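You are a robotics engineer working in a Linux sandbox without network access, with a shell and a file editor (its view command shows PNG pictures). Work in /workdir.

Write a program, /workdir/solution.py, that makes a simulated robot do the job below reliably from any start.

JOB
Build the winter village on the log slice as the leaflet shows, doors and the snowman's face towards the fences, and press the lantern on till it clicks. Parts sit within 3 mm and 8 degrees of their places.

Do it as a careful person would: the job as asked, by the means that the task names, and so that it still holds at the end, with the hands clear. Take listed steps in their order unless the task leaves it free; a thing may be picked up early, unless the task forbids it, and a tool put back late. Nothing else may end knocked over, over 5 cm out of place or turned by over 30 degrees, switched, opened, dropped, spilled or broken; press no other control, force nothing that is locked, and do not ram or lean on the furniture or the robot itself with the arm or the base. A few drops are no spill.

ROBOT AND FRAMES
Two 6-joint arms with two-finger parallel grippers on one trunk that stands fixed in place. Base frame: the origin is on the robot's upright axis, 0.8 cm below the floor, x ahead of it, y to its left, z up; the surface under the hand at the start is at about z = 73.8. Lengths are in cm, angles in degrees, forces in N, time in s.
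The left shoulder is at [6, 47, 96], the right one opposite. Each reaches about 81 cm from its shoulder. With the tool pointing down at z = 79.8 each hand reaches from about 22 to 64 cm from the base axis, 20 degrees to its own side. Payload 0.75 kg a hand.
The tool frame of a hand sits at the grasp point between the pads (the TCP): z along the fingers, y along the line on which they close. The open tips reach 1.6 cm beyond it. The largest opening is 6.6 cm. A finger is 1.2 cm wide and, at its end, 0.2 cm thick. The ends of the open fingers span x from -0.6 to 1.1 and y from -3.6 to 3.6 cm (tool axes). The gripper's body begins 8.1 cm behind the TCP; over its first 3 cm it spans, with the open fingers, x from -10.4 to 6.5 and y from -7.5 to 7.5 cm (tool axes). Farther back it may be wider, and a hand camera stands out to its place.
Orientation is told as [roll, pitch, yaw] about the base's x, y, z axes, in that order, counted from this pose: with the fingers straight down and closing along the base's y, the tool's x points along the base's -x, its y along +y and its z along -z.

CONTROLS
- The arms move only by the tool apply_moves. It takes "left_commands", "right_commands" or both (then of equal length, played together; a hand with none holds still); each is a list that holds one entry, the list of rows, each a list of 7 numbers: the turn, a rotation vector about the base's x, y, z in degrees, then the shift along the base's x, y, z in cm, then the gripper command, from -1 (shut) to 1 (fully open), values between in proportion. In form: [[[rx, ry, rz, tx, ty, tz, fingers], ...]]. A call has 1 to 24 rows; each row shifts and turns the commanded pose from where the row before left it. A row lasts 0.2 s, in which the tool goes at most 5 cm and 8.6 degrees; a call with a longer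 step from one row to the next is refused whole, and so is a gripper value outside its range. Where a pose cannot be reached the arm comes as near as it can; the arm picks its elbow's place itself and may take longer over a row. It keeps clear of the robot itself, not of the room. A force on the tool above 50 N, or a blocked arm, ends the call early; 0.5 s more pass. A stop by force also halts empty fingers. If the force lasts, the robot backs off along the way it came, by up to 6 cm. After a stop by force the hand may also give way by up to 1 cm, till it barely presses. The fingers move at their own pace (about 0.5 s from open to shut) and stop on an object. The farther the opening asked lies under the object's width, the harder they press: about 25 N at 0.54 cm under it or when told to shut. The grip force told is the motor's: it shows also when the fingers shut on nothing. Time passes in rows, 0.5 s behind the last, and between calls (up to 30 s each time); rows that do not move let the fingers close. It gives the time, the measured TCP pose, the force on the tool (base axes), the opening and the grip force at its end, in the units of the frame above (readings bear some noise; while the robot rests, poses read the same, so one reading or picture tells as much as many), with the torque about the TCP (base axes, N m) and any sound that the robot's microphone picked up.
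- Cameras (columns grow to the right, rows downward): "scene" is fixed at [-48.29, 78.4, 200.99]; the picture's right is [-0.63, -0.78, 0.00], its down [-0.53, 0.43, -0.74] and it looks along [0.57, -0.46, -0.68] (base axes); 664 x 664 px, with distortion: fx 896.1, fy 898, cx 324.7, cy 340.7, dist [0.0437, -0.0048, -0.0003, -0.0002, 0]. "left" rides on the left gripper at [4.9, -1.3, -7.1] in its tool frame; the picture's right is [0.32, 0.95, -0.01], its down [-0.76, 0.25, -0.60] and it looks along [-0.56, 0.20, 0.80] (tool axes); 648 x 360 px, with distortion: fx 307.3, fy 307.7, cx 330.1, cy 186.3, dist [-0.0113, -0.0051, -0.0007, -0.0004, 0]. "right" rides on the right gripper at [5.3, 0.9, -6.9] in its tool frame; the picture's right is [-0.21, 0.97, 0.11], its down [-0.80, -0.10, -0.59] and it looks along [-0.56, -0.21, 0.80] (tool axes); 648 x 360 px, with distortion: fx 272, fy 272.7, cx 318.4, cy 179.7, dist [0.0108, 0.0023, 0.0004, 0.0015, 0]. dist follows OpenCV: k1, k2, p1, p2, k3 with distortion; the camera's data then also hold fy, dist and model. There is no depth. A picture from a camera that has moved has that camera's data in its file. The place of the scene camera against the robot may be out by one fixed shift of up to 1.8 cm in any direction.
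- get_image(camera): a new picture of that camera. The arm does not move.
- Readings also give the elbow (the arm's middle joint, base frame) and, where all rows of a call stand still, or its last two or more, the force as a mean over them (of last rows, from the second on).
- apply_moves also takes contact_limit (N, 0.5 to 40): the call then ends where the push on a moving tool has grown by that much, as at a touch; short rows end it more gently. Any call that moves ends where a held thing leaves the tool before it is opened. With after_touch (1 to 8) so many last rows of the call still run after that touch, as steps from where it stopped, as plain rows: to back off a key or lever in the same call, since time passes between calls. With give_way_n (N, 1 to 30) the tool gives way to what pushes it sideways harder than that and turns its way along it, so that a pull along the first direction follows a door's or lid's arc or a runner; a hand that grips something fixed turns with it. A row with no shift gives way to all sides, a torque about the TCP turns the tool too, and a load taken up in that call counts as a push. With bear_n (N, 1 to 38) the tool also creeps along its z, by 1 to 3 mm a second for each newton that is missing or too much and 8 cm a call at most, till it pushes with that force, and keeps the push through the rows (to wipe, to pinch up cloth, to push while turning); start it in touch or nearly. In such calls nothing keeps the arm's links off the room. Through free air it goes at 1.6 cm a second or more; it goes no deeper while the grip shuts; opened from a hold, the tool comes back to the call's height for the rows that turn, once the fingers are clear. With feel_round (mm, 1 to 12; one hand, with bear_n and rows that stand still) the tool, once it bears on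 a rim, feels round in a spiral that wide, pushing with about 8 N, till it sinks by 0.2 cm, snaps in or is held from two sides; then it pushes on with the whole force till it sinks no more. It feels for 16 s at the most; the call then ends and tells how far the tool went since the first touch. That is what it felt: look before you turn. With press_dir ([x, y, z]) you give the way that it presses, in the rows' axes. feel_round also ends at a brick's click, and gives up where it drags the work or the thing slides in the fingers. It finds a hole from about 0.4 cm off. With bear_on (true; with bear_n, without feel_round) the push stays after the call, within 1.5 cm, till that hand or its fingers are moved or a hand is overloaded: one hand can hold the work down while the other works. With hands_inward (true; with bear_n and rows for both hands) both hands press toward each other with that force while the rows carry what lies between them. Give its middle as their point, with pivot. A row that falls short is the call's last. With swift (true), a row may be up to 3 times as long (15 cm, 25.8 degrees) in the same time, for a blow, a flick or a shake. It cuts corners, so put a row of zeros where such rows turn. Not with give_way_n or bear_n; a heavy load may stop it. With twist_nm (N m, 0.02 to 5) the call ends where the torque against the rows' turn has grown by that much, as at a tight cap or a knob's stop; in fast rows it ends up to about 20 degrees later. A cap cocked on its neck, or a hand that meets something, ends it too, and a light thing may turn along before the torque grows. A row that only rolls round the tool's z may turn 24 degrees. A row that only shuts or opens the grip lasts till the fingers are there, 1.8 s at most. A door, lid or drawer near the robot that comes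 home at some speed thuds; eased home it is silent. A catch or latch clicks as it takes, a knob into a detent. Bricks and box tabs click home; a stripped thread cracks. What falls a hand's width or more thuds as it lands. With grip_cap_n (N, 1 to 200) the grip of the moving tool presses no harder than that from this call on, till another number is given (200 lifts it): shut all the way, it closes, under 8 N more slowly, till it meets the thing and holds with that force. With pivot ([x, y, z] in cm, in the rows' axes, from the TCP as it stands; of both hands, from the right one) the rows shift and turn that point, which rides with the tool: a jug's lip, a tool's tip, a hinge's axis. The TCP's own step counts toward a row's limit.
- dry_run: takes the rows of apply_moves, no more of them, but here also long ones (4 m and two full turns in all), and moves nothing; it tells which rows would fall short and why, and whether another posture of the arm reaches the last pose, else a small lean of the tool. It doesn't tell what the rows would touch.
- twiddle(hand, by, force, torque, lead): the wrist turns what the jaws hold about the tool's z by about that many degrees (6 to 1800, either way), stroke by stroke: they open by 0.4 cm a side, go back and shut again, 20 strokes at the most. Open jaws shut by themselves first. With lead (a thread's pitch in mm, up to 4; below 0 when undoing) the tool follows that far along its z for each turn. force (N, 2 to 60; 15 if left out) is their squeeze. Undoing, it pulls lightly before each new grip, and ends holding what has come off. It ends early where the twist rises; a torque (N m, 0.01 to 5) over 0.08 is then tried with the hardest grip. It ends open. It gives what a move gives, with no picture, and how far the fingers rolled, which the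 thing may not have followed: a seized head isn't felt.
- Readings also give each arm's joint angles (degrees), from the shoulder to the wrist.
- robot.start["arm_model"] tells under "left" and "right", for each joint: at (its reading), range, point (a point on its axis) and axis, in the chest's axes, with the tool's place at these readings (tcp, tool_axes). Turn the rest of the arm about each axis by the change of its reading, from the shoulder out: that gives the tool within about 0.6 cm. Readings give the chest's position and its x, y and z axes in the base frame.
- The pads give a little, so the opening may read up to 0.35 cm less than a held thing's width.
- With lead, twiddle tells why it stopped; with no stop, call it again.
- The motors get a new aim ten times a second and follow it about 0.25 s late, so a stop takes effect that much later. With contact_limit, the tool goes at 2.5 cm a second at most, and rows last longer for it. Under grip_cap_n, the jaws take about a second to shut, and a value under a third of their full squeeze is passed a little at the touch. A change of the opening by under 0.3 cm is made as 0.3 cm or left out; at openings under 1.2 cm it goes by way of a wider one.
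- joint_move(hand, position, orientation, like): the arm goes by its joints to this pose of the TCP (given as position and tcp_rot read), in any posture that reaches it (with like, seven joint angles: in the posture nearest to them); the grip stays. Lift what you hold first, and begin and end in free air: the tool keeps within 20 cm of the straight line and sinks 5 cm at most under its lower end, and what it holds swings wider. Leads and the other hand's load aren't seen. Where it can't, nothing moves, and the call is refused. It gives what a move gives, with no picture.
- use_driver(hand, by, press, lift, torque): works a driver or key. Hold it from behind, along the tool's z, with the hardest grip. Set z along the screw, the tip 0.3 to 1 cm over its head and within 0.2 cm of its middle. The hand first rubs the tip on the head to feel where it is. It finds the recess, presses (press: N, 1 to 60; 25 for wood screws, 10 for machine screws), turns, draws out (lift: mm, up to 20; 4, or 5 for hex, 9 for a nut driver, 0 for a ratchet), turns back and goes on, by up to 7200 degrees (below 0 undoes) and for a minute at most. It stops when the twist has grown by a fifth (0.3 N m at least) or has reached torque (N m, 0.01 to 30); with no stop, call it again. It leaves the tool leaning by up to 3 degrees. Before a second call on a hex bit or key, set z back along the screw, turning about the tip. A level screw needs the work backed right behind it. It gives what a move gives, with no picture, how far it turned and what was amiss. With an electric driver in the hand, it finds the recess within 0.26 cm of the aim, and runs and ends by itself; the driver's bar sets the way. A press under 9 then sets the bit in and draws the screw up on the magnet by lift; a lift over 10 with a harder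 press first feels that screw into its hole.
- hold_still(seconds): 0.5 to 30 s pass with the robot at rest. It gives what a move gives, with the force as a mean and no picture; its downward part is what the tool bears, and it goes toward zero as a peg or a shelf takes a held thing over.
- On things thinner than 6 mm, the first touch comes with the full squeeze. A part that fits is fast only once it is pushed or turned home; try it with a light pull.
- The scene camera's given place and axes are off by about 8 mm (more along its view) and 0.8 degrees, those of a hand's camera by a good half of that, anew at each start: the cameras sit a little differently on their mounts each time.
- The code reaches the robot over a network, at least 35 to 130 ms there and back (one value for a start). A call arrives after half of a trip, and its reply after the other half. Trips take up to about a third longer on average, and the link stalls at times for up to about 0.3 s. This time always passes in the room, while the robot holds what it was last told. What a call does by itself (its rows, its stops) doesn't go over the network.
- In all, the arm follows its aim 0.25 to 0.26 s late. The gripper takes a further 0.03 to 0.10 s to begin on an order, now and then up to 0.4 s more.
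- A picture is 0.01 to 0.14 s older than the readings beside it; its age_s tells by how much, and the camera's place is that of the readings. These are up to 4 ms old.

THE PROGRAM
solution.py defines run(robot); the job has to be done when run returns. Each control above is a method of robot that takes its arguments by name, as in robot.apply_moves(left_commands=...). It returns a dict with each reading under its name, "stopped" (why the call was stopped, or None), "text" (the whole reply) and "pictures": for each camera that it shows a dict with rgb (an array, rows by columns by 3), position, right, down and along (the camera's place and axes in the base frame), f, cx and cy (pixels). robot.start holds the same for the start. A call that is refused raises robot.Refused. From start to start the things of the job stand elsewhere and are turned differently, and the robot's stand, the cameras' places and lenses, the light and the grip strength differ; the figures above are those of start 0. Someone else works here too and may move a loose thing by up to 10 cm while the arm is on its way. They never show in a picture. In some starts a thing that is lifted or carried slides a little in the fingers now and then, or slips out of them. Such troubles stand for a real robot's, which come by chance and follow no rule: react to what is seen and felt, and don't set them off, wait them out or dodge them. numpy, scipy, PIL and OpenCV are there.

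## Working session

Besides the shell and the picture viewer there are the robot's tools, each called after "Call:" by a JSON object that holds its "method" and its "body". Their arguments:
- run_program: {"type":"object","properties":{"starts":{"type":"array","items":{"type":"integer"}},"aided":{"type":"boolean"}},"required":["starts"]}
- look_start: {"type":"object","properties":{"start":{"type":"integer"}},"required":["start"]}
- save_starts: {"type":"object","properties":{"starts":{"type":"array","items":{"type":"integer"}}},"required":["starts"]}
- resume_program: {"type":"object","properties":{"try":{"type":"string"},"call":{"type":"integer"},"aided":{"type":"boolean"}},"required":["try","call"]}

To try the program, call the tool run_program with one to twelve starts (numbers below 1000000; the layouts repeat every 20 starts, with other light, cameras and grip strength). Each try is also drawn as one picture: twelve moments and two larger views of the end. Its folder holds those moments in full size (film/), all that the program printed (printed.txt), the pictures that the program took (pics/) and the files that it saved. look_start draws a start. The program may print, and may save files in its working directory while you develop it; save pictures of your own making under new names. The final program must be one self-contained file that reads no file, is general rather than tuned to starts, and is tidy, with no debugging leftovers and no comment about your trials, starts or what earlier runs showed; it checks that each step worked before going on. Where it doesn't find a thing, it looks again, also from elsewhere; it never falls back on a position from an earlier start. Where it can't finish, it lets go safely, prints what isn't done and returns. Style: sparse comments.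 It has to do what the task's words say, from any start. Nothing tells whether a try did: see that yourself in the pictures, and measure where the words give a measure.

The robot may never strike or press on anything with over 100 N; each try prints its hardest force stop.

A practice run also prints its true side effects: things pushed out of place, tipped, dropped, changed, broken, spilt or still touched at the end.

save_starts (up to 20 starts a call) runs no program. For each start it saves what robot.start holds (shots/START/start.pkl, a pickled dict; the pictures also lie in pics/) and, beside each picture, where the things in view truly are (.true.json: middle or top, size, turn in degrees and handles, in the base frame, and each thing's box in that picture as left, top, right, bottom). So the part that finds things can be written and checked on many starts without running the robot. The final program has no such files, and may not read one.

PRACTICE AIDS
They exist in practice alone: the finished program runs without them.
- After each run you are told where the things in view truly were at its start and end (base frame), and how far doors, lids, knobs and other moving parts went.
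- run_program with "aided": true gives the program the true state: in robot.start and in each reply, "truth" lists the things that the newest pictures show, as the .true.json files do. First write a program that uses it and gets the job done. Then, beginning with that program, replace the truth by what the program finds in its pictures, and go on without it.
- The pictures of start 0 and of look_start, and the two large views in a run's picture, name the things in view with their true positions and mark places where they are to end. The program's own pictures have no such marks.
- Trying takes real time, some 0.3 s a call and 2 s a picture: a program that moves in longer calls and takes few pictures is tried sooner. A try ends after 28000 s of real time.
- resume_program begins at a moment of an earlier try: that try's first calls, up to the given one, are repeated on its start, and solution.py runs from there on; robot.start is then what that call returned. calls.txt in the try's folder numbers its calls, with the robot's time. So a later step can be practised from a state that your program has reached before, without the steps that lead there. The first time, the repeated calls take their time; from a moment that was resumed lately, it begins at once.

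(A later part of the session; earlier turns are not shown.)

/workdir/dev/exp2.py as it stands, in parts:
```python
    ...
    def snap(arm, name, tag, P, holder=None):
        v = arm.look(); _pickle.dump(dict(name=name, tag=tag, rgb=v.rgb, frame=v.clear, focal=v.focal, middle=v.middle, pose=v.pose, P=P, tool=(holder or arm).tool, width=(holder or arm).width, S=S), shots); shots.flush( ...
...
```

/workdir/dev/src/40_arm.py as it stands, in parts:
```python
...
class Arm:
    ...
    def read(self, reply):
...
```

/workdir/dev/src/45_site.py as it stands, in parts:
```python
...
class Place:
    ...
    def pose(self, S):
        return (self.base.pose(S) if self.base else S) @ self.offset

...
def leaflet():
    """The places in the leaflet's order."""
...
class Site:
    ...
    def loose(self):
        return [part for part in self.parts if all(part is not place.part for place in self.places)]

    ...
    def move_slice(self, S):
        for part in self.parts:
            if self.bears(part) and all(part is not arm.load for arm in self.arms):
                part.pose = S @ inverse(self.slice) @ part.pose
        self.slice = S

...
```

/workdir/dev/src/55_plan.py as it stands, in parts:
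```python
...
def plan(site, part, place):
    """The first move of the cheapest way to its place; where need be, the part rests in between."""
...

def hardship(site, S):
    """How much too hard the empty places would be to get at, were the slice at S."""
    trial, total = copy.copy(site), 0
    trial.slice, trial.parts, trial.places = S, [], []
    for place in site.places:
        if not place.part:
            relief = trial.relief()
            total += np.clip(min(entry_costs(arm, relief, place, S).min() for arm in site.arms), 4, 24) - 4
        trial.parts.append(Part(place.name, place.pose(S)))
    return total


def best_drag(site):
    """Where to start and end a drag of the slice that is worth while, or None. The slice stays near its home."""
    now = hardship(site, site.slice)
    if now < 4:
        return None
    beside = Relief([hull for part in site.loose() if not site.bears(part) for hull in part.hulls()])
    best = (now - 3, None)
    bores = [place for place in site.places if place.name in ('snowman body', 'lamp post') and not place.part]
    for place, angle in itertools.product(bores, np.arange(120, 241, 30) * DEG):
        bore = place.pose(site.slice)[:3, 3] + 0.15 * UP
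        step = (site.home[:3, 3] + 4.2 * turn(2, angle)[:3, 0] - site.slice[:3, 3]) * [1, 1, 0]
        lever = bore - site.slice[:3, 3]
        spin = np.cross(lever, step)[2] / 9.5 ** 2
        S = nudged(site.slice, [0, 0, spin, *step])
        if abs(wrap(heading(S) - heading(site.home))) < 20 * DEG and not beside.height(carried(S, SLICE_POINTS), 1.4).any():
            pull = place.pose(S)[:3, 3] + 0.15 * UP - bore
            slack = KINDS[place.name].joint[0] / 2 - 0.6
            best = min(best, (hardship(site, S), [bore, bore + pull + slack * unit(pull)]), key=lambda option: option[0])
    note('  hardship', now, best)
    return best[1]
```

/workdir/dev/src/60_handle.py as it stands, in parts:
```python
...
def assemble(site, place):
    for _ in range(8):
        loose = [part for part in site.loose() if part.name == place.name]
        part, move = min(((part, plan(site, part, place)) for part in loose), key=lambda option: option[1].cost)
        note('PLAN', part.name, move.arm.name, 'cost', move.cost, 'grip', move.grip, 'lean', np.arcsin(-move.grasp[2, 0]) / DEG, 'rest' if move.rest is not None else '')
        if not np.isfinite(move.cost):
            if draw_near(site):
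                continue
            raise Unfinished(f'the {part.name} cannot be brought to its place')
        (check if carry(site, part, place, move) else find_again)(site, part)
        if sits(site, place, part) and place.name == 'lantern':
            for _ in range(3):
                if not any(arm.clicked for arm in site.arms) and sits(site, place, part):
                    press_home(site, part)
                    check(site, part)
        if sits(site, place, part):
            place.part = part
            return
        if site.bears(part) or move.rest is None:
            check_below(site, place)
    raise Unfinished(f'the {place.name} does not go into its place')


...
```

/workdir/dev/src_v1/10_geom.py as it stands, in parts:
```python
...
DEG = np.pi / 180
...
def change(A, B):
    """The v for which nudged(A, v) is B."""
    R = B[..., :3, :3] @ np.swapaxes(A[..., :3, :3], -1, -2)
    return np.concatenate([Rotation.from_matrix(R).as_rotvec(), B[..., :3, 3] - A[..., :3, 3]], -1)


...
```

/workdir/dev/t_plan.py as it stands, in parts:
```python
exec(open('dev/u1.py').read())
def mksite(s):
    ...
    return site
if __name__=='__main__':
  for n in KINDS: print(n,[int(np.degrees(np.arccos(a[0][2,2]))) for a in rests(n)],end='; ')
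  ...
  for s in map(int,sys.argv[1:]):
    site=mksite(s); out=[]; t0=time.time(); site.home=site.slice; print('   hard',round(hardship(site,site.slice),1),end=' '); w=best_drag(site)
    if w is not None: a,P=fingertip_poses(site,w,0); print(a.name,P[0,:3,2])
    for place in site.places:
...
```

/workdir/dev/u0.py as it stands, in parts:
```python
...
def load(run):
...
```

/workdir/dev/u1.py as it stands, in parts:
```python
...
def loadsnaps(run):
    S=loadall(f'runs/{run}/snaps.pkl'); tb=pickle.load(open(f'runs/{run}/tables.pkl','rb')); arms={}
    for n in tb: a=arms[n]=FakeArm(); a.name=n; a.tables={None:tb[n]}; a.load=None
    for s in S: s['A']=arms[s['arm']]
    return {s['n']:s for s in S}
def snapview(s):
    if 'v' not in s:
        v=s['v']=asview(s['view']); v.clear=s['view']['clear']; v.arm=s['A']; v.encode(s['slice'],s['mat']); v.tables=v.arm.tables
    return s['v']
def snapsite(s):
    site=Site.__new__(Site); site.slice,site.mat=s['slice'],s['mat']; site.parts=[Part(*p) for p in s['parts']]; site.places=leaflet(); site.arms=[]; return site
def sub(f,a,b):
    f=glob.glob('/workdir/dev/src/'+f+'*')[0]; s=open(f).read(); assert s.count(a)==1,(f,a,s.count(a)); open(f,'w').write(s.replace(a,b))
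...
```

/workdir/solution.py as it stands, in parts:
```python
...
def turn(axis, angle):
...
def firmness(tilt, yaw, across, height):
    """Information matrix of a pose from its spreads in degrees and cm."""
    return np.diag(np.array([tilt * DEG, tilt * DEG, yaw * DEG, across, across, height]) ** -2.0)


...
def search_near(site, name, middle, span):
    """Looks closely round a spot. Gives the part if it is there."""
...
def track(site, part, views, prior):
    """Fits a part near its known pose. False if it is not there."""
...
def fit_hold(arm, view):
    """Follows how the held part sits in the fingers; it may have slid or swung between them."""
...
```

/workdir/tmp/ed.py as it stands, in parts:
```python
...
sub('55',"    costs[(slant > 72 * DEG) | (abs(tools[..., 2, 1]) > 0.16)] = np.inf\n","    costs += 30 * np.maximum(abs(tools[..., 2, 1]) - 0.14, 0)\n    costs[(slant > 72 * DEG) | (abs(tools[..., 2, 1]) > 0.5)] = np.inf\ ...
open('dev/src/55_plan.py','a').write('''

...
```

```bash
cd /workdir && python3 - <<'EOF'
s=open('dev/src/55_plan.py').read()
a=s.index('def hardship'); b=s.index('def best_drag')
s=s[:a]+'''def next_move(site, place):
    """The loose part that is easiest to bring to a place, and the first move with it."""
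    return min(((part, plan(site, part, place)) for part in site.loose() if part.name == place.name),
               key=lambda option: option[1].cost)


def hardship(site, S):
    """How much too hard the rest of the job would be, were the slice at S."""
    trial, total = copy.copy(site), 0
    trial.parts, trial.places = [copy.copy(part) for part in site.parts], leaflet()
    trial.move_slice(S)
    for place, real in zip(trial.places, site.places):
        if real.part:
            place.part = trial.parts[site.parts.index(real.part)]
        else:
            place.part, move = next_move(trial, place)
            place.part.pose = place.pose(S)
            total += np.clip(move.cost, 9, 40) - 9
    return total


'''+s[b:]
s=s.replace("    if now < 4:\n","    if now < 8:\n").replace("best = (now - 3, None)","best = (now - 6, None)")
open('dev/src/55_plan.py','w').write(s)
s=open('/workdir/dev/t_plan.py').read()
s=s.replace("print('   hard',round(hardship(site,site.slice),1),end=' '); ","")
s=s.replace("if __name__=='__main__':","_h=hardship\ndef hardship(site,S):\n    h=_h(site,S); print('(%.0f %.1f %.1f)=%.0f'%(*(change(site.slice,S)[2:5]/[DEG,1,1]),h),end=' '); HS.append((h,S)); return h\nHS=[]\nif __name__=='__main__':")
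s=s.replace("w=best_drag(site)","HS.clear(); w=best_drag(site)").replace("print(a.name,P[0,:3,2])","print(a.name,P[0,:3,2]); site.slice=min(HS,key=lambda o:o[0])[1]")
open('/workdir/dev/t_plan.py','w').write(s)
EOF
(python3 dev/t_plan.py $(seq 0 9) > tmp/p1.txt 2>&1 &  python3 dev/t_plan.py $(seq 10 19) > tmp/p2.txt 2>&1; wait); tail -n +2 tmp/p1.txt; tail -n +2 tmp/p2.txt
```

```text
(0 0.0 0.0)=0 0 7s ottage:R1/20*=8
(0 0.0 0.0)=0 1 5s eroof:L0/-20=8 spire:R0/15*=9 fir:R0/-25=8
(0 0.0 0.0)=0 2 5s spire:R0/0*=9 nbody:R0/-30=7 nhead:R0/25=6 fir:R0/-30=8
(0 0.0 0.0)=3 3 7s ottage:R1/20*=8 spire:R0/25*=12
(0 0.0 0.0)=31 (-10 -2.1 3.6)=11 (-10 -3.6 2.1)=5 (5 -2.1 3.6)=0 (10 -3.6 2.1)=0 (13 -4.2 0.0)=0   hardship 31.0 (np.float64(0.0), [array([50.9 ,  7.59, 76.85]), array([48.17, 11.53, 76.85])])
left [ 0.06 -0.16 -0.98]
4 18s eroof:L0/-30=8 nbody:R0/-25=6 antern:L0/30=5 fir:R0/-30=7
(0 0.0 0.0)=9 (2 -2.1 -3.6)=4 (13 -4.2 0.0)=0 (12 -3.6 -2.1)=0 (7 -2.1 -3.6)=0   hardship 8.893115135045718 (np.float64(0.0), [array([49.45, 13.42, 76.45]), array([43.78, 13.19, 76.45])])
left [-0.  0. -1.]
5 18s tower:R0/0*=7 eroof:L0/30=7 fir:R0/-30=7
(0 0.0 0.0)=0 6 4s tower:R1/30=7 eroof:L0/-30=7 spruce:L0/35=8
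(0 0.0 0.0)=10 (-10 -2.1 3.6)=7 (-10 -3.6 2.1)=5 (6 -2.1 3.6)=16 (11 -3.6 2.1)=10 (13 -4.2 0.0)=5   hardship 9.802206023700439 (np.float64(3.802206023700439), None)
7 28s fence:R0/-30=7 ottage:R0/35*=15 church:L0/5*=8 nroof:R0/20=6 eroof:L0/-20=5 nbody:R0/0*=7 nhead:L0/35=9 hat:R0/35=6 fir:R0/-40=13
(0 0.0 0.0)=1 8 8s fence:R1/15=7 church:L0/15*=7 tower:L0/10*=7 eroof:L0/10*=7 spire:L0/35=8 fir:L0/0*=10
(0 0.0 0.0)=26 (-6 -2.1 3.6)=18 (-10 -3.6 2.1)=15 (-10 -4.2 0.0)=10 (-2 -2.1 3.6)=21 (4 -3.6 2.1)=20 (10 -4.2 0.0)=24 (12 -3.6 -2.1)=24   hardship 26.436347123408666 (np.float64(9.92698827976607), [array([45.34, 12.08, 75.65]), array([39.74, 12.23, 75.65])])
left [ 0.  0. -1.]
9 37s ottage:R2/45=13 nroof:R0/30=9 nbody:R0/0*=8 nhead:L0/25=5 fir:R0/-40=15
(0 0.0 0.0)=6 10 9s ottage:R1/20*=10 tower:R0/0*=6 fir:R1/30=13
(0 0.0 0.0)=0 11 5s
(0 0.0 0.0)=0 12 8s church:L0/5*=7 tower:R0/15*=7
(0 0.0 0.0)=2 13 6s fence:L0/25=8 ottage:R1/15*=9 tower:R1/25=5 eroof:L0/-20=5 fir:R0/-25=5 spruce:L0/0*=11
(0 0.0 0.0)=62 (-9 -2.1 3.6)=44 (-10 -3.6 2.1)=38 (2 -2.1 3.6)=22 (8 -3.6 2.1)=15 (12 -4.2 0.0)=11 (10 -2.1 -3.6)=57   hardship 62.11473723780733 (np.float64(11.447394441317018), [array([53.17,  8.02, 75.85]), array([47.65,  7.53, 75.85])])
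left [ 0.17 -0.03 -0.98]
14 32s church:L0/5*=10 tower:R0/25*=13 nroof:R0/10*=11 antern:R0/30=6 fir:R1/35=14 spruce:L0/30=6
(0 0.0 0.0)=10 (-10 -4.2 0.0)=1 (-7 -3.6 -2.1)=2 (-2 -2.1 -3.6)=8 (11 -4.2 0.0)=2 (13 -3.6 -2.1)=32 (11 -2.1 -3.6)=32   hardship 10.32288401894896 (np.float64(0.9394895194075055), [array([46.37, -7.44, 76.35]), array([40.84, -7.13, 76.35])])
right [ 0.09  0.02 -1.  ]
15 28s church:L0/15*=9 eroof:L0/-10*=10 spruce:L0/30=5
(0 0.0 0.0)=3 16 8s ottage:R1/20*=11 nroof:R0/20=6 nbody:R0/0*=9 nhead:R0/30=8 fir:R0/-35=10
(0 0.0 0.0)=0 17 9s ottage:R0/-20*=9 tower:R0/0*=6 nroof:R0/30=7 nbody:R0/0*=6 nhead:L0/-20=6 hat:L0/35=7 fir:R0/10*=9
(0 0.0 0.0)=7 18 7s ottage:R1/15*=10 fir:R1/35=15
(0 0.0 0.0)=33 (-10 -3.6 2.1)=4 (-8 -4.2 0.0)=1 (-4 -3.6 -2.1)=3 (10 -3.6 2.1)=0 (12 -4.2 0.0)=0 (12 -3.6 -2.1)=0   hardship 33.47431867964045 (np.float64(0.0), [array([49.12,  7.88, 76.85]), array([44.29,  9.96, 76.85])])
left [ 0.09 -0.02 -1.  ]
19 26s ottage:R1/15*=8 fir:R0/20=6
```

```bash
cd /workdir && cat > tmp/ed.py <<'EOF'
exec(open('dev/u1.py').read())
sub('60','''        loose = [part for part in site.loose() if part.name == place.name]
        part, move = min(((part, plan(site, part, place)) for part in loose), key=lambda option: option[1].cost)
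''','''        part, move = next_move(site, place)
''')
sub('55','4.2 * turn(2, angle)','3.9 * turn(2, angle)')
EOF
python3 tmp/ed.py; cat dev/src/*.py dev/rec.py > solution.py; python3 -m pyflakes solution.py 2>&1 | head
cat > tmp/t1.py <<'EOF'
exec(open('dev/u1.py').read())
S=loadsnaps('010_start6')
class A(Arm):
    def __init__(s,snap):
        s.errors,s.fitted_mount,s.given_mount,s.strain,s.shoulder=snap['cal']; s.v=snapview(snap); s.q=s.v.q; s.width=s.v.width; s.hold=s.first_hold=snap['hold']
    def look(s): return s.v
k=0
for n,s in S.items():
    if s['load'] is not None and k<14:
        k+=1; site=snapsite(s); a=A(s); a.load=site.parts[s['load']]; t0=time.time(); fit_hold(site,a); print(n,a.load.name,time.time()-t0)
    if s['where'][0]=='pick' and k<5:
        site=snapsite(s); track(site,site.parts[s['part']],[snapview(s)],firmness(.3,3,.15,.04),(.4,1.5))
last=[s for s in S.values() if s['where'][0]=='pick'][0]; site=snapsite(last); p=[p for p in site.parts if 'head' in p.name][0]; site.parts.remove(p)
V=[snapview(s) for s in S.values() if s['n']<last['n'] and 'search_near' in s['where']][:5]
look_around=lambda *a:V
t0=time.time(); print(search_near(site,p,16),time.time()-t0)
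EOF
python3 tmp/t1.py
```

```text
python3.13: No module named pyflakes
   track fence met 0.81 judge 0.28 [ 0.01 -0.01 -0.04 -0.08 -0.41  0.03]
   track fence met 0.79 judge 0.45 [ 0.02  0.05  0.21 -0.1  -0.37  0.04]
   track fence met 0.76 judge 0.35 [-0.02  0.01  0.08 -0.01  0.6  -0.02]
   track fence met 0.77 judge 0.30 [-0.01  0.   -0.06 -0.02  0.63 -0.01]
   track fence met 0.85 judge 0.55 [ 0.01  0.07  0.15 -0.46  0.14  0.  ]
   track fence met 0.82 judge 0.54 [ 0.    0.06  0.    0.16 -0.18 -0.04]
   track fence met 0.84 judge 0.50 [ 0.01  0.01  0.13 -0.37  0.05 -0.06]
   hold met 0.73 slid 0.73 w 0.48 [-0.08  0.03  0.04  0.05  0.15  0.03] [-0.02  0.13 -0.03  0.19  0.01 -0.12]
231 fence 0.03863644599914551
   track fence met 0.73 judge 0.57 [-0.03 -0.01 -0.01 -0.33  0.15 -0.07]
   hold met 0.75 slid 0.78 w 0.48 [ 0.11 -0.32 -0.02 -0.1  -0.02 -0.09] [-0.02 -0.28 -0.01 -0.1   0.01 -0.14]
233 fence 0.03881502151489258
   hold met 0.78 slid 0.78 w 0.48 [ 0.11 -0.02  0.03  0.01 -0.07 -0.03] [ 0.01 -0.39  0.08 -0.17 -0.03 -0.05]
235 fence 0.04034543037414551
   hold met 0.74 slid 0.73 w 0.48 [ 0.11 -0.01  0.02  0.05 -0.08 -0.06] [-0.02 -0.34  0.   -0.01 -0.   -0.28]
237 fence 0.038437604904174805
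   track fence met 0.85 judge 1.87 [ 0.01 -0.04 -0.24  0.13 -0.04 -0.09]
   track fence met 0.76 judge 1.78 [ 0.08 -0.05 -0.24  0.15 -0.11 -0.08]
   track fence met 0.73 judge 1.62 [-0.08 -0.06 -0.22  0.29  0.09  0.09]
   hold met 0.44 slid 0.68 w 0.48 [ 0.19  0.24  0.87  0.13  0.08 -0.  ] [-0.17 -0.28 -0.34 -0.07 -0.17  5.53]
  SLID
278 fence 0.041110992431640625
   hold met 0.38 slid 0.40 w 0.48 [-0.3   0.44 -0.43  0.14  0.27 -0.01] [-0.1   0.19 -0.15 -0.04  0.02  0.48]
280 fence 0.038565874099731445
   hold met 0.33 slid 0.36 w 0.48 [ 0.16  0.42 -0.63  0.19 -0.04 -0.03] [-0.15  0.07 -0.07  0.02  0.1   0.15]
282 fence 0.041199684143066406
   hold met 0.30 slid 0.45 w 0.48 [ 0.69 -0.25  0.09  0.16 -0.1   0.02] [-0.63  4.45  0.06  1.4   0.21 -5.12]
  SLID
284 fence 0.03738069534301758
   hold met 0.40 slid 0.52 w 0.48 [ 0.3   0.59 -0.08 -0.13 -0.1   0.01] [-0.33  2.75  0.41  1.04  0.2  -3.5 ]
  SLID
290 fence 0.04080605506896973
   hold met 0.26 slid 0.33 w 0.48 [ 0.43  0.67 -0.31  0.05 -0.03 -0.02] [-1.08  3.82 -0.09  0.76  0.18 -0.7 ]
292 fence 0.0390472412109375
   hold met 0.35 slid 0.47 w 0.48 [ 0.52  0.09 -0.08  0.06 -0.19  0.02] [-0.7   2.96  0.55  0.68  0.17 -3.37]
  SLID
294 fence 0.04137992858886719
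   hold met 0.24 slid 0.35 w 0.48 [ 0.48 -0.36 -0.17 -0.23 -0.25  0.02] [-0.22  3.19  0.48  1.11  0.   -3.81]
298 fence 0.03939509391784668
   hold met 0.36 slid 0.48 w 0.48 [ 0.06  0.53 -0.15 -0.1  -0.17 -0.04] [-0.02  1.56  0.75  0.93  0.17 -4.13]
  SLID
300 fence 0.04168534278869629
   hold met 0.31 slid 0.42 w 0.48 [-0.13  0.44  0.28 -0.03 -0.07 -0.02] [ 0.62  1.11  1.32  0.92 -0.31 -4.13]
302 fence 0.03774070739746094
  search snowman head 16 1.880952352194223 (array([ 38.82, -25.54,  74.94]), np.float64(0.9999989689566691))
   refit 0.7302752293577982 0.7444029850746269 [ -4.55   0.8  -20.23  -0.41  -1.03   0.25] 1.890796726557068
   refit 0.7421731123388582 0.7533206831119544 [-3.28  1.01  1.69 -0.25 -0.79  0.22] 1.8516806469916096
   front snowman head lead 0.5270492355028787 0.5651083389918009 75.0
True 4.092288017272949
```

Call:
{"method": "run_program", "body": {"starts": [0,1,3,4,6,7,9,10,11,14,15,18], "aided": true}}

```text
start 0: the program ran to its end; ended at 1328 s after 817 calls; force stops 0; side effects: none; picture: runs/013_start0/film.png
truly, at the start (base frame, cm): log slice middle [45.0, 4.1, 76.2], turned -90.0 degrees; white church middle [52.8, 28.5, 77.6], turned -97.0 degrees; white tower middle [26.9, 35.1, 79.6], turned 19.0 degrees; red cottage middle [61.3, -14.9, 77.3], turned 89.0 degrees; blue church roof middle [45.4, 26.7, 76.5], turned -110.0 degrees; brown cottage roof middle [52.2, -19.9, 76.5], turned 169.0 degrees; blue spire middle [40.5, 36.0, 77.5], turned -153.0 degrees; tall green fir middle [34.6, 34.2, 79.4], turned -120.0 degrees; tall green fir middle [62.6, -25.9, 79.4], turned -157.0 degrees; small teal spruce middle [48.4, 41.0, 78.4], turned 92.0 degrees; small teal spruce middle [55.8, -27.1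, 78.4], turned -3.0 degrees; snowman body middle [46.1, -28.8, 77.4], turned -55.0 degrees; snowman head middle [45.1, -22.5, 76.6], turned 110.0 degrees; top hat middle [41.1, -34.2, 75.9], turned -105.0 degrees; lamp post middle [35.8, 26.8, 77.5], turned -38.0 degrees; short picket fence middle [30.8, 21.2, 77.1], turned -75.0 degrees
truly, at the end (base frame, cm): log slice middle [45.9, 5.0, 76.2], turned -90.0 degrees; white church middle [51.9, 4.7, 79.2], turned -90.0 degrees; white tower middle [51.8, 9.0, 81.2], turned -90.0 degrees; red cottage middle [46.4, -5.4, 78.9], turned -90.0 degrees; blue church roof middle [51.9, 4.6, 82.5], turned 90.0 degrees; brown cottage roof middle [46.4, -5.4, 81.9], turned 90.0 degrees; blue spire middle [51.8, 9.0, 87.5], turned 165.0 degrees; tall green fir middle [49.8, 15.6, 81.0], turned -58.0 degrees; tall green fir middle [53.1, -2.8, 81.0], turned -135.0 degrees; small teal spruce middle [42.8, 17.3, 80.0], turned 172.0 degrees; small teal spruce middle [39.7, -5.2, 80.0], turned -22.0 degrees; snowman body middle [44.1, 1.6, 79.0], turned -84.0 degrees; snowman head middle [43.7, 1.5, 82.1], turned -90.0 degrees; top hat middle [44.0, 1.5, 83.9], turned 16.0 degrees; lamp post middle [44.3, 9.5, 79.9], turned 103.0 degrees; short picket fence middle [37.6, 10.0, 78.7], turned 90.0 degrees
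not done: [] [True, False]

start 1: the program ran to its end; ended at 1040 s after 656 calls; force stops 0; side effects: none; picture: runs/013_start1/film.png
truly, at the start (base frame, cm): log slice middle [46.9, 3.2, 75.1], turned -73.0 degrees; white church middle [57.0, 24.7, 76.5], turned 92.0 degrees; white tower middle [33.9, 33.1, 78.5], turned -171.0 degrees; red cottage middle [57.7, -21.8, 76.2], turned 171.0 degrees; blue church roof middle [47.6, 23.8, 75.4], turned 166.0 degrees; brown cottage roof middle [49.8, -19.5, 75.4], turned -176.0 degrees; blue spire middle [50.3, -32.0, 76.4], turned 59.0 degrees; tall green fir middle [39.9, 34.5, 78.3], turned -14.0 degrees; tall green fir middle [58.6, -30.6, 78.3], turned -104.0 degrees; small teal spruce middle [52.1, 35.3, 77.3], turned -117.0 degrees; small teal spruce middle [45.7, 35.1, 77.3], turned 98.0 degrees; snowman body middle [41.7, -33.2, 76.3], turned -174.0 degrees; snowman head middle [43.6, -24.9, 75.5], turned 142.0 degrees; top hat middle [35.9, -33.8, 74.8], turned 27.0 degrees; lamp post middle [27.4, 41.9, 76.0], turned -152.0 degrees; short picket fence middle [34.4, 22.8, 76.0], turned -77.0 degrees
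truly, at the end (base frame, cm): log slice middle [47.0, 3.0, 75.1], turned -72.0 degrees; white church middle [52.8, 4.5, 78.1], turned -72.0 degrees; white tower middle [51.5, 8.7, 80.1], turned -72.0 degrees; red cottage middle [50.7, -6.8, 77.8], turned -72.0 degrees; blue church roof middle [52.8, 4.5, 81.4], turned 108.0 degrees; brown cottage roof middle [50.7, -6.8, 80.8], turned 108.0 degrees; blue spire middle [51.5, 8.7, 86.4], turned 28.0 degrees; tall green fir middle [47.6, 14.3, 79.9], turned 77.0 degrees; tall green fir middle [57.8, 1.2, 78.3], turned -26.0 degrees; small teal spruce middle [40.5, 13.8, 78.9], turned 97.0 degrees; small teal spruce middle [44.3, -8.6, 78.9], turned 151.0 degrees; snowman body middle [46.4, -0.8, 77.9], turned -2.0 degrees; snowman head middle [46.0, -1.0, 81.0], turned -72.0 degrees; top hat middle [46.4, -0.9, 82.8], turned -32.0 degrees; lamp post middle [44.3, 6.9, 78.8], turned -12.0 degrees; short picket fence middle [37.7, 5.3, 77.6], turned 108.0 degrees
not done: ['fir'] [True, False]

start 3: the program ran to its end; ended at 2746 s after 1556 calls; force stops 0; side effects: vil spruce on the floor; picture: runs/013_start3/film.png
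truly, at the start (base frame, cm): log slice middle [40.9, 11.7, 75.6], turned -101.0 degrees; white church middle [50.8, 34.8, 76.9], turned -159.0 degrees; white tower middle [42.0, 44.2, 79.0], turned 53.0 degrees; red cottage middle [55.8, -6.3, 76.6], turned 142.0 degrees; blue church roof middle [40.1, 35.5, 75.9], turned -89.0 degrees; brown cottage roof middle [45.5, -10.3, 75.9], turned -2.0 degrees; blue spire middle [49.3, -18.0, 76.9], turned 93.0 degrees; tall green fir middle [32.5, 42.9, 78.8], turned 177.0 degrees; tall green fir middle [54.2, -19.7, 78.8], turned 159.0 degrees; small teal spruce middle [26.6, 43.8, 77.8], turned 63.0 degrees; small teal spruce middle [50.5, 46.3, 77.8], turned -179.0 degrees; snowman body middle [42.3, -20.0, 76.7], turned -157.0 degrees; snowman head middle [38.1, -13.2, 75.9], turned 68.0 degrees; top hat middle [31.1, -22.3, 75.3], turned -128.0 degrees; lamp post middle [33.9, 37.1, 76.9], turned -22.0 degrees; short picket fence middle [28.4, 33.8, 76.5], turned 0.0 degrees
truly, at the end (base frame, cm): log slice middle [37.7, 12.7, 75.6], turned -96.0 degrees; white church middle [43.7, 11.6, 78.5], turned -96.0 degrees; white tower middle [44.1, 16.0, 80.6], turned -96.0 degrees; red cottage middle [37.2, 2.1, 78.2], turned -95.0 degrees; blue church roof middle [43.7, 11.6, 81.9], turned 84.0 degrees; brown cottage roof middle [37.2, 2.1, 81.3], turned -95.0 degrees; blue spire middle [44.1, 16.1, 86.9], turned -85.0 degrees; tall green fir middle [44.7, 4.2, 78.2], turned -104.0 degrees; tall green fir middle [37.3, -18.2, 76.0], turned 65.0 degrees; small teal spruce middle [32.4, 3.5, 1.7], turned -103.0 degrees; small teal spruce middle [36.0, 25.1, 79.4], turned -137.0 degrees; snowman body middle [35.6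, 9.4, 78.3], turned -11.0 degrees; snowman head middle [35.3, 9.4, 81.5], turned -97.0 degrees; top hat middle [35.6, 9.4, 83.3], turned -170.0 degrees; lamp post middle [33.7, 16.2, 77.8], turned 21.0 degrees; short picket fence middle [30.1, 18.4, 78.1], turned 84.0 degrees
not done: ['lamp post', 'lantern', 'fir', 'fir', 'spruce'] [True, False]

start 4: the program ran to its end; ended at 1237 s after 802 calls; force stops 0; side effects: none; picture: runs/013_start4/film.png
truly, at the start (base frame, cm): log slice middle [51.6, 2.9, 76.3], turned -100.0 degrees; white church middle [62.1, 26.0, 77.6], turned -103.0 degrees; white tower middle [37.6, 37.7, 79.7], turned -50.0 degrees; red cottage middle [60.6, -19.5, 77.3], turned 151.0 degrees; blue church roof middle [55.6, 26.4, 76.6], turned 71.0 degrees; brown cottage roof middle [53.2, -19.6, 76.6], turned -106.0 degrees; blue spire middle [54.7, 40.0, 77.6], turned -180.0 degrees; tall green fir middle [45.0, 40.1, 79.4], turned 66.0 degrees; tall green fir middle [60.1, -27.3, 79.4], turned -105.0 degrees; small teal spruce middle [62.5, 37.0, 78.4], turned 31.0 degrees; small teal spruce middle [53.6, -27.5, 78.4], turned -43.0 degrees; snowman body middle [46.9, -29.7, 77.4], turned -177.0 degrees; snowman head middle [47.8, -20.3, 76.6], turned -76.0 degrees; top hat middle [36.6, -29.9, 76.0], turned 78.0 degrees; lamp post middle [46.2, 29.8, 77.6], turned 62.0 degrees; short picket fence middle [36.7, 27.1, 77.2], turned 72.0 degrees
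truly, at the end (base frame, cm): log slice middle [50.4, 6.1, 76.3], turned -95.0 degrees; white church middle [56.3, 5.1, 79.2], turned -95.0 degrees; white tower middle [56.7, 9.6, 81.3], turned -95.0 degrees; red cottage middle [49.9, -4.4, 78.9], turned -95.0 degrees; blue church roof middle [56.4, 5.1, 82.6], turned 85.0 degrees; brown cottage roof middle [49.9, -4.5, 82.0], turned -95.0 degrees; blue spire middle [56.7, 9.6, 87.6], turned -141.0 degrees; tall green fir middle [55.3, 16.2, 81.0], turned 67.0 degrees; tall green fir middle [56.9, -2.3, 81.0], turned -69.0 degrees; small teal spruce middle [48.5, 18.5, 80.0], turned 40.0 degrees; small teal spruce middle [43.3, -3.5, 80.0], turned 80.0 degrees; snowman body middle [48.3, 2.8, 79.0], turned 165.0 degrees; snowman head middle [47.9, 2.8, 82.1], turned -96.0 degrees; top hat middle [48.3, 2.8, 83.9], turned -18.0 degrees; lamp post middle [49.3, 10.7, 80.0], turned -19.0 degrees; short picket fence middle [42.7, 11.8, 78.8], turned -95.0 degrees
not done: [] [True, False]

start 6: the program ran to its end; ended at 1876 s after 1160 calls; force stops 0; side effects: none; picture: runs/013_start6/film.png
truly, at the start (base frame, cm): log slice middle [45.5, -2.6, 76.2], turned -80.0 degrees; white church middle [60.0, 21.6, 77.5], turned 14.0 degrees; white tower middle [46.1, -33.2, 79.6], turned 174.0 degrees; red cottage middle [56.0, -22.3, 77.2], turned 97.0 degrees; blue church roof middle [50.7, 23.8, 76.5], turned 29.0 degrees; brown cottage roof middle [46.0, -26.1, 76.5], turned 142.0 degrees; blue spire middle [58.6, 32.7, 77.5], turned 0.0 degrees; tall green fir middle [44.5, 30.4, 79.4], turned 110.0 degrees; tall green fir middle [55.6, -37.1, 79.4], turned 26.0 degrees; small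 teal spruce middle [50.9, 34.8, 78.4], turned 174.0 degrees; small teal spruce middle [38.5, 32.3, 78.4], turned -61.0 degrees; snowman body middle [38.8, -33.2, 77.3], turned -139.0 degrees; snowman head middle [39.1, -25.8, 76.5], turned 84.0 degrees; top hat middle [29.7, -32.4, 75.9], turned 24.0 degrees; lamp post middle [43.4, 24.5, 77.5], turned 158.0 degrees; short picket fence middle [37.7, 21.2, 77.1], turned 77.0 degrees
truly, at the end (base frame, cm): log slice middle [45.5, -2.8, 76.2], turned -80.0 degrees; white church middle [51.5, -2.2, 79.1], turned -80.0 degrees; white tower middle [50.8, 2.1, 81.2], turned -80.0 degrees; red cottage middle [47.8, -13.1, 78.8], turned -80.0 degrees; blue church roof middle [51.6, -2.2, 82.5], turned 100.0 degrees; brown cottage roof middle [47.8, -13.1, 81.9], turned -80.0 degrees; blue spire middle [50.8, 2.1, 87.5], turned 25.0 degrees; tall green fir middle [48.9, 5.4, 79.3], turned 98.0 degrees; small teal spruce middle [41.2, -14.0, 80.0], turned -90.0 degrees; small teal spruce middle [40.4, 8.6, 80.0], turned -28.0 degrees; snowman body middle [44.4, -6.6, 78.9], turned -120.0 degrees; snowman head middle [44.0, -6.7, 82.1], turned -80.0 degrees; top hat middle [44.4, -6.6, 83.8], turned -51.0 degrees; lamp post middle [43.3, 1.3, 79.9], turned 93.0 degrees; short picket fence middle [38.0, -7.0, 78.7], turned 100.0 degrees; yellow lantern middle [43.3, 1.3, 83.6], turned -47.0 degrees
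not done: ['fir'] [True, False]

start 7: the program ran to its end; ended at 1666 s after 1067 calls; force stops 0; side effects: none; picture: runs/013_start7/film.png
truly, at the start (base frame, cm): log slice middle [49.9, 12.6, 75.1], turned -105.0 degrees; white church middle [63.0, 35.2, 76.4], turned 131.0 degrees; white tower middle [63.0, 45.5, 78.5], turned 14.0 degrees; red cottage middle [63.5, -6.0, 76.1], turned 45.0 degrees; blue church roof middle [53.5, 36.9, 75.4], turned 23.0 degrees; brown cottage roof middle [52.7, -10.7, 75.4], turned 9.0 degrees; blue spire middle [37.3, 45.7, 76.4], turned -76.0 degrees; tall green fir middle [47.0, 48.3, 78.2], turned 155.0 degrees; tall green fir middle [61.7, -17.5, 78.2], turned -13.0 degrees; small teal spruce middle [54.4, 48.7, 77.2], turned 165.0 degrees; small teal spruce middle [56.1, -18.3, 77.2], turned -76.0 degrees; snowman body middle [45.6, -20.6, 76.2], turned -44.0 degrees; snowman head middle [45.1, -10.5, 75.4], turned -143.0 degrees; top hat middle [35.8, -19.5, 74.8], turned -81.0 degrees; lamp post middle [46.0, 39.5, 76.4], turned -46.0 degrees; short picket fence middle [38.4, 34.6, 76.0], turned -178.0 degrees
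truly, at the end (base frame, cm): log slice middle [50.8, 14.6, 75.1], turned -105.0 degrees; white church middle [56.5, 12.6, 78.0], turned -105.0 degrees; white tower middle [57.6, 16.9, 80.1], turned -105.0 degrees; red cottage middle [48.6, 4.3, 77.7], turned -105.0 degrees; blue church roof middle [56.5, 12.6, 81.4], turned 75.0 degrees; brown cottage roof middle [48.6, 4.3, 80.8], turned 75.0 degrees; blue spire middle [57.6, 16.9, 86.4], turned 5.0 degrees; tall green fir middle [57.4, 23.7, 79.8], turned -132.0 degrees; tall green fir middle [55.7, 5.2, 79.8], turned 30.0 degrees; small teal spruce middle [51.1, 27.2, 78.8], turned -154.0 degrees; small teal spruce middle [42.2, 6.4, 78.8], turned 57.0 degrees; snowman body middle [48.2, 11.7, 77.8], turned -26.0 degrees; snowman head middle [47.8, 11.8, 80.9], turned -107.0 degrees; top hat middle [48.2, 11.7, 82.7], turned -112.0 degrees; lamp post middle [50.5, 19.4, 78.8], turned 55.0 degrees; short picket fence middle [44.2, 21.5, 77.6], turned -105.0 degrees
not done: [] [True, False]

start 9: the program ran to its end; ended at 1069 s after 683 calls; force stops 0; side effects: none; picture: runs/013_start9/film.png
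truly, at the start (base frame, cm): log slice middle [45.7, 16.0, 75.1], turned -68.0 degrees; white church middle [53.3, 40.3, 76.5], turned -123.0 degrees; white tower middle [27.9, 46.7, 78.5], turned 57.0 degrees; red cottage middle [61.2, -1.0, 76.2], turned -159.0 degrees; blue church roof middle [43.6, 43.8, 75.4], turned -89.0 degrees; brown cottage roof middle [53.3, -4.9, 75.4], turned -6.0 degrees; blue spire middle [49.4, 55.2, 76.4], turned 71.0 degrees; tall green fir middle [35.8, 50.0, 78.3], turned -153.0 degrees; tall green fir middle [63.4, -13.4, 78.3], turned -107.0 degrees; small teal spruce middle [58.7, -11.4, 77.3], turned 129.0 degrees; small teal spruce middle [41.1, 51.0, 77.3], turned -11.0 degrees; snowman body middle [47.9, -17.4, 76.3], turned 71.0 degrees; snowman head middle [45.0, -7.4, 75.5], turned -109.0 degrees; top hat middle [40.3, -15.8, 74.8], turned 76.0 degrees; lamp post middle [36.2, 41.3, 76.4], turned 77.0 degrees; short picket fence middle [29.2, 38.4, 76.0], turned -141.0 degrees
truly, at the end (base frame, cm): log slice middle [44.0, 13.8, 75.1], turned -72.0 degrees; white church middle [49.8, 15.3, 78.1], turned -72.0 degrees; white tower middle [48.5, 19.4, 80.1], turned -72.0 degrees; red cottage middle [47.6, 4.0, 77.8], turned -72.0 degrees; blue church roof middle [49.7, 15.3, 81.4], turned 108.0 degrees; brown cottage roof middle [47.6, 3.9, 80.8], turned -72.0 degrees; blue spire middle [48.5, 19.4, 86.4], turned -67.0 degrees; tall green fir middle [44.6, 25.0, 79.9], turned -59.0 degrees; tall green fir middle [53.2, 8.6, 79.9], turned -148.0 degrees; small teal spruce middle [41.2, 2.2, 78.9], turned 159.0 degrees; small teal spruce middle [37.4, 24.5, 78.9], turned 9.0 degrees; snowman body middle [43.3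, 9.9, 77.9], turned 120.0 degrees; snowman head middle [42.9, 9.8, 81.0], turned -72.0 degrees; top hat middle [43.3, 10.0, 82.8], turned -166.0 degrees; lamp post middle [41.2, 17.7, 78.8], turned -79.0 degrees; short picket fence middle [34.7, 16.1, 77.6], turned 108.0 degrees
not done: [] [True, False]

start 10: the program ran to its end; ended at 3799 s after 2451 calls; force stops 0; side effects: none; picture: runs/013_start10/film.png
truly, at the start (base frame, cm): log slice middle [44.1, 8.3, 74.4], turned -70.0 degrees; white church middle [52.8, 32.4, 75.8], turned 128.0 degrees; white tower middle [48.9, -23.5, 77.8], turned -161.0 degrees; red cottage middle [57.6, -9.3, 75.5], turned 108.0 degrees; blue church roof middle [43.7, 32.9, 74.7], turned 38.0 degrees; brown cottage roof middle [49.0, -14.8, 74.7], turned -18.0 degrees; blue spire middle [42.1, 45.4, 75.7], turned -136.0 degrees; tall green fir middle [33.1, 45.7, 77.6], turned -40.0 degrees; tall green fir middle [56.6, -23.0, 77.6], turned -29.0 degrees; small teal spruce middle [27.3, 40.1, 76.6], turned 142.0 degrees; small teal spruce middle [52.2, 43.3, 76.6], turned 92.0 degrees; snowman body middle [40.9, -22.0, 75.6], turned 6.0 degrees; snowman head middle [42.3, -14.3, 74.8], turned -151.0 degrees; top hat middle [32.1, -24.4, 74.1], turned 8.0 degrees; lamp post middle [35.7, 35.0, 75.7], turned 101.0 degrees; short picket fence middle [27.9, 31.9, 75.3], turned 29.0 degrees
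truly, at the end (base frame, cm): log slice middle [45.0, 9.4, 74.4], turned -75.0 degrees; white church middle [50.9, 10.6, 77.4], turned -75.0 degrees; white tower middle [49.7, 14.8, 79.4], turned -75.0 degrees; red cottage middle [48.3, -0.6, 77.1], turned -75.0 degrees; blue church roof middle [50.9, 10.5, 80.7], turned -75.0 degrees; brown cottage roof middle [48.3, -0.7, 80.1], turned 106.0 degrees; blue spire middle [49.7, 14.8, 85.7], turned 150.0 degrees; tall green fir middle [46.1, 20.5, 79.2], turned 74.0 degrees; tall green fir middle [54.1, 3.7, 79.2], turned -81.0 degrees; small teal spruce middle [28.8, 41.2, 76.6], turned 178.0 degrees; small teal spruce middle [37.3, 22.4, 77.1], turned 52.0 degrees; snowman body middle [44.2, 5.5, 77.2], turned 103.0 degrees; snowman head middle [43.9, 5.4, 80.3], turned -74.0 degrees; top hat middle [44.3, 5.5, 82.1], turned 103.0 degrees; lamp post middle [42.4, 13.3, 78.1], turned -27.0 degrees; short picket fence middle [35.8, 12.0, 76.9], turned 105.0 degrees
not done: ['spruce', 'spruce'] [True, False]

start 11: the program ran to its end; ended at 1793 s after 1157 calls; force stops 0; side effects: none; picture: runs/013_start11/film.png
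truly, at the start (base frame, cm): log slice middle [39.8, 10.3, 75.1], turned -95.0 degrees; white church middle [46.8, 34.2, 76.4], turned -166.0 degrees; white tower middle [46.0, 45.4, 78.5], turned 24.0 degrees; red cottage middle [51.5, -9.3, 76.1], turned -75.0 degrees; blue church roof middle [36.5, 37.5, 75.4], turned -31.0 degrees; brown cottage roof middle [44.2, -9.8, 75.4], turned 101.0 degrees; blue spire middle [34.8, 47.3, 76.4], turned -103.0 degrees; tall green fir middle [26.1, 45.7, 78.2], turned 1.0 degrees; tall green fir middle [52.8, -20.1, 78.2], turned 28.0 degrees; small teal spruce middle [22.8, 40.7, 77.2], turned 26.0 degrees; small teal spruce middle [45.7, -19.4, 77.2], turned -31.0 degrees; snowman body middle [39.6, -23.7, 76.2], turned 157.0 degrees; snowman head middle [36.3, -14.3, 75.4], turned -123.0 degrees; top hat middle [31.5, -24.6, 74.8], turned -139.0 degrees; lamp post middle [29.3, 35.5, 76.4], turned -176.0 degrees; short picket fence middle [23.5, 31.9, 76.0], turned 99.0 degrees
truly, at the end (base frame, cm): log slice middle [40.4, 10.0, 75.1], turned -96.0 degrees; white church middle [46.4, 9.0, 78.0], turned -96.0 degrees; white tower middle [46.8, 13.4, 80.1], turned -96.0 degrees; red cottage middle [39.9, -0.5, 77.7], turned -96.0 degrees; blue church roof middle [46.4, 9.0, 81.3], turned 85.0 degrees; brown cottage roof middle [39.9, -0.5, 80.7], turned 85.0 degrees; blue spire middle [46.8, 13.3, 86.3], turned 155.0 degrees; tall green fir middle [45.4, 20.1, 79.8], turned 105.0 degrees; tall green fir middle [46.8, 1.5, 79.8], turned 131.0 degrees; small teal spruce middle [36.1, 40.6, 75.3], turned -146.0 degrees; small teal spruce middle [47.3, 29.3, 75.3], turned -18.0 degrees; snowman body middle [38.3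, 6.7, 77.8], turned 83.0 degrees; snowman head middle [37.9, 6.7, 80.9], turned -95.0 degrees; top hat middle [38.2, 6.7, 82.7], turned 154.0 degrees; lamp post middle [39.4, 14.6, 78.8], turned 49.0 degrees; short picket fence middle [32.0, 8.0, 77.6], turned -96.0 degrees
not done: ['spruce', 'spruce'] [True, False]

start 14: the program ran to its end; ended at 1956 s after 1271 calls; force stops 0; side effects: vil post on the floor; vil lantern on the floor; picture: runs/013_start14/film.png
truly, at the start (base frame, cm): log slice middle [54.9, 3.6, 75.3], turned -87.0 degrees; white church middle [61.1, 27.0, 76.6], turned 131.0 degrees; white tower middle [60.5, -28.9, 78.7], turned -171.0 degrees; red cottage middle [66.2, -17.4, 76.3], turned -79.0 degrees; blue church roof middle [52.6, 31.6, 75.6], turned 77.0 degrees; brown cottage roof middle [60.0, -18.7, 75.6], turned 29.0 degrees; blue spire middle [35.5, 38.6, 76.6], turned 158.0 degrees; tall green fir middle [42.7, 39.2, 78.5], turned -109.0 degrees; tall green fir middle [66.8, -28.2, 78.5], turned 104.0 degrees; small teal spruce middle [51.0, 41.3, 77.5], turned -79.0 degrees; small teal spruce middle [62.2, 38.6, 77.5], turned -53.0 degrees; snowman body middle [53.1, -25.4, 76.4], turned -24.0 degrees; snowman head middle [50.6, -19.8, 75.6], turned -73.0 degrees; top hat middle [46.5, -26.9, 75.0], turned 110.0 degrees; lamp post middle [45.9, 30.2, 76.6], turned 74.0 degrees; short picket fence middle [39.9, 27.5, 76.2], turned 47.0 degrees
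truly, at the end (base frame, cm): log slice middle [51.7, 3.4, 75.3], turned -78.0 degrees; white church middle [57.7, 4.3, 78.2], turned -78.0 degrees; white tower middle [56.8, 8.6, 80.3], turned -77.0 degrees; red cottage middle [54.4, -6.7, 77.9], turned -78.0 degrees; blue church roof middle [57.7, 4.3, 81.6], turned 102.0 degrees; brown cottage roof middle [54.4, -6.7, 81.0], turned -78.0 degrees; blue spire middle [56.8, 8.6, 86.6], turned 40.0 degrees; tall green fir middle [53.5, 14.5, 80.1], turned 95.0 degrees; tall green fir middle [60.4, -2.7, 80.1], turned 94.0 degrees; small teal spruce middle [46.3, 14.7, 79.1], turned 140.0 degrees; small teal spruce middle [47.8, -7.8, 79.1], turned -2.0 degrees; snowman body middle [50.7, -0.4, 78.0], turned -117.0 degrees; snowman head middle [50.3, -0.5, 81.2], turned -78.0 degrees; top hat middle [50.7, -0.4, 82.9], turned 62.0 degrees; short picket fence middle [42.7, 6.6, 77.8], turned -78.0 degrees; short picket fence middle [44.3, -1.0, 77.8], turned 102.0 degrees
not done: ['lamp post', 'lantern'] [True, False]

start 15: the program ran to its end; ended at 1605 s after 973 calls; force stops 0; side effects: none; picture: runs/013_start15/film.png
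truly, at the start (base frame, cm): log slice middle [47.6, -3.7, 75.8], turned -81.0 degrees; white church middle [60.2, 17.4, 77.1], turned 112.0 degrees; white tower middle [46.2, -38.3, 79.2], turned 91.0 degrees; red cottage middle [53.0, -28.2, 76.8], turned 133.0 degrees; blue church roof middle [51.4, 18.8, 76.1], turned -20.0 degrees; brown cottage roof middle [45.9, -28.3, 76.1], turned 107.0 degrees; blue spire middle [53.5, 24.9, 77.1], turned 163.0 degrees; tall green fir middle [48.5, 27.7, 79.0], turned -60.0 degrees; tall green fir middle [51.3, -40.2, 79.0], turned 168.0 degrees; small teal spruce middle [63.3, 26.4, 78.0], turned 64.0 degrees; small teal spruce middle [38.1, 30.8, 78.0], turned 30.0 degrees; snowman body middle [36.0, -38.7, 76.9], turned 25.0 degrees; snowman head middle [38.1, -30.9, 76.1], turned 74.0 degrees; top hat middle [30.0, -35.0, 75.5], turned 129.0 degrees; lamp post middle [45.5, 19.4, 77.1], turned 71.0 degrees; short picket fence middle [36.8, 16.4, 76.7], turned -70.0 degrees
truly, at the end (base frame, cm): log slice middle [47.2, -2.0, 75.8], turned -93.0 degrees; white church middle [53.1, -2.7, 78.7], turned -93.0 degrees; white tower middle [53.3, 1.7, 80.8], turned -93.0 degrees; red cottage middle [47.0, -12.5, 78.4], turned -93.0 degrees; blue church roof middle [53.1, -2.7, 82.1], turned -94.0 degrees; brown cottage roof middle [47.0, -12.4, 81.5], turned -93.0 degrees; blue spire middle [53.4, 1.7, 87.1], turned 8.0 degrees; tall green fir middle [51.7, 8.3, 80.6], turned -27.0 degrees; tall green fir middle [53.9, -10.2, 80.6], turned 156.0 degrees; small teal spruce middle [40.4, -11.8, 79.6], turned 154.0 degrees; snowman body middle [45.1, -5.4, 78.5], turned 98.0 degrees; snowman head middle [44.8, -5.3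, 81.7], turned -93.0 degrees; top hat middle [45.1, -5.4, 83.5], turned 126.0 degrees; lamp post middle [45.9, 2.6, 79.5], turned 19.0 degrees; short picket fence middle [39.2, 3.5, 78.3], turned -93.0 degrees; short picket fence middle [38.8, -4.3, 78.3], turned 87.0 degrees
not done: ['spruce'] [False, True]

start 18: the program ran to its end; ended at 1681 s after 1080 calls; force stops 0; side effects: none; picture: runs/013_start18/film.png
truly, at the start (base frame, cm): log slice middle [45.6, 8.9, 75.8], turned -70.0 degrees; white church middle [57.7, 30.3, 77.2], turned 87.0 degrees; white tower middle [33.6, 38.3, 79.2], turned 152.0 degrees; red cottage middle [58.2, -12.4, 76.9], turned 135.0 degrees; blue church roof middle [47.6, 30.2, 76.1], turned 43.0 degrees; brown cottage roof middle [50.5, -14.5, 76.1], turned 74.0 degrees; blue spire middle [45.0, 40.9, 77.1], turned -158.0 degrees; tall green fir middle [38.3, 41.6, 79.0], turned -82.0 degrees; tall green fir middle [60.2, -22.5, 79.0], turned 76.0 degrees; small teal spruce middle [53.9, -23.8, 78.0], turned -120.0 degrees; small teal spruce middle [57.5, 40.6, 78.0], turned -50.0 degrees; snowman body middle [42.6, -26.0, 77.0], turned 168.0 degrees; snowman head middle [43.5, -20.0, 76.2], turned 41.0 degrees; top hat middle [38.4, -26.9, 75.5], turned -40.0 degrees; lamp post middle [40.1, 32.2, 77.1], turned -67.0 degrees; short picket fence middle [31.7, 31.0, 76.7], turned 124.0 degrees
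truly, at the end (base frame, cm): log slice middle [46.0, 10.2, 75.8], turned -70.0 degrees; white church middle [51.8, 11.9, 78.8], turned -70.0 degrees; white tower middle [50.3, 16.0, 80.8], turned -70.0 degrees; red cottage middle [50.0, 0.5, 78.5], turned -70.0 degrees; blue church roof middle [51.8, 11.8, 82.1], turned 110.0 degrees; brown cottage roof middle [50.0, 0.5, 81.5], turned 110.0 degrees; blue spire middle [50.3, 16.0, 87.1], turned -77.0 degrees; tall green fir middle [46.2, 21.4, 80.6], turned -24.0 degrees; tall green fir middle [55.4, 5.3, 80.6], turned 49.0 degrees; small teal spruce middle [37.5, -11.6, 76.1], turned -150.0 degrees; small teal spruce middle [43.6, -1.4, 79.6], turned -82.0 degrees; snowman body middle [45.5, 6.3, 78.6], turned -145.0 degrees; snowman head middle [45.1, 6.2, 81.7], turned -71.0 degrees; top hat middle [45.5, 6.4, 83.5], turned 60.0 degrees; lamp post middle [43.1, 14.0, 79.5], turned -5.0 degrees; short picket fence middle [36.6, 12.2, 78.3], turned -70.0 degrees
not done: ['spruce'] [True, False]
```

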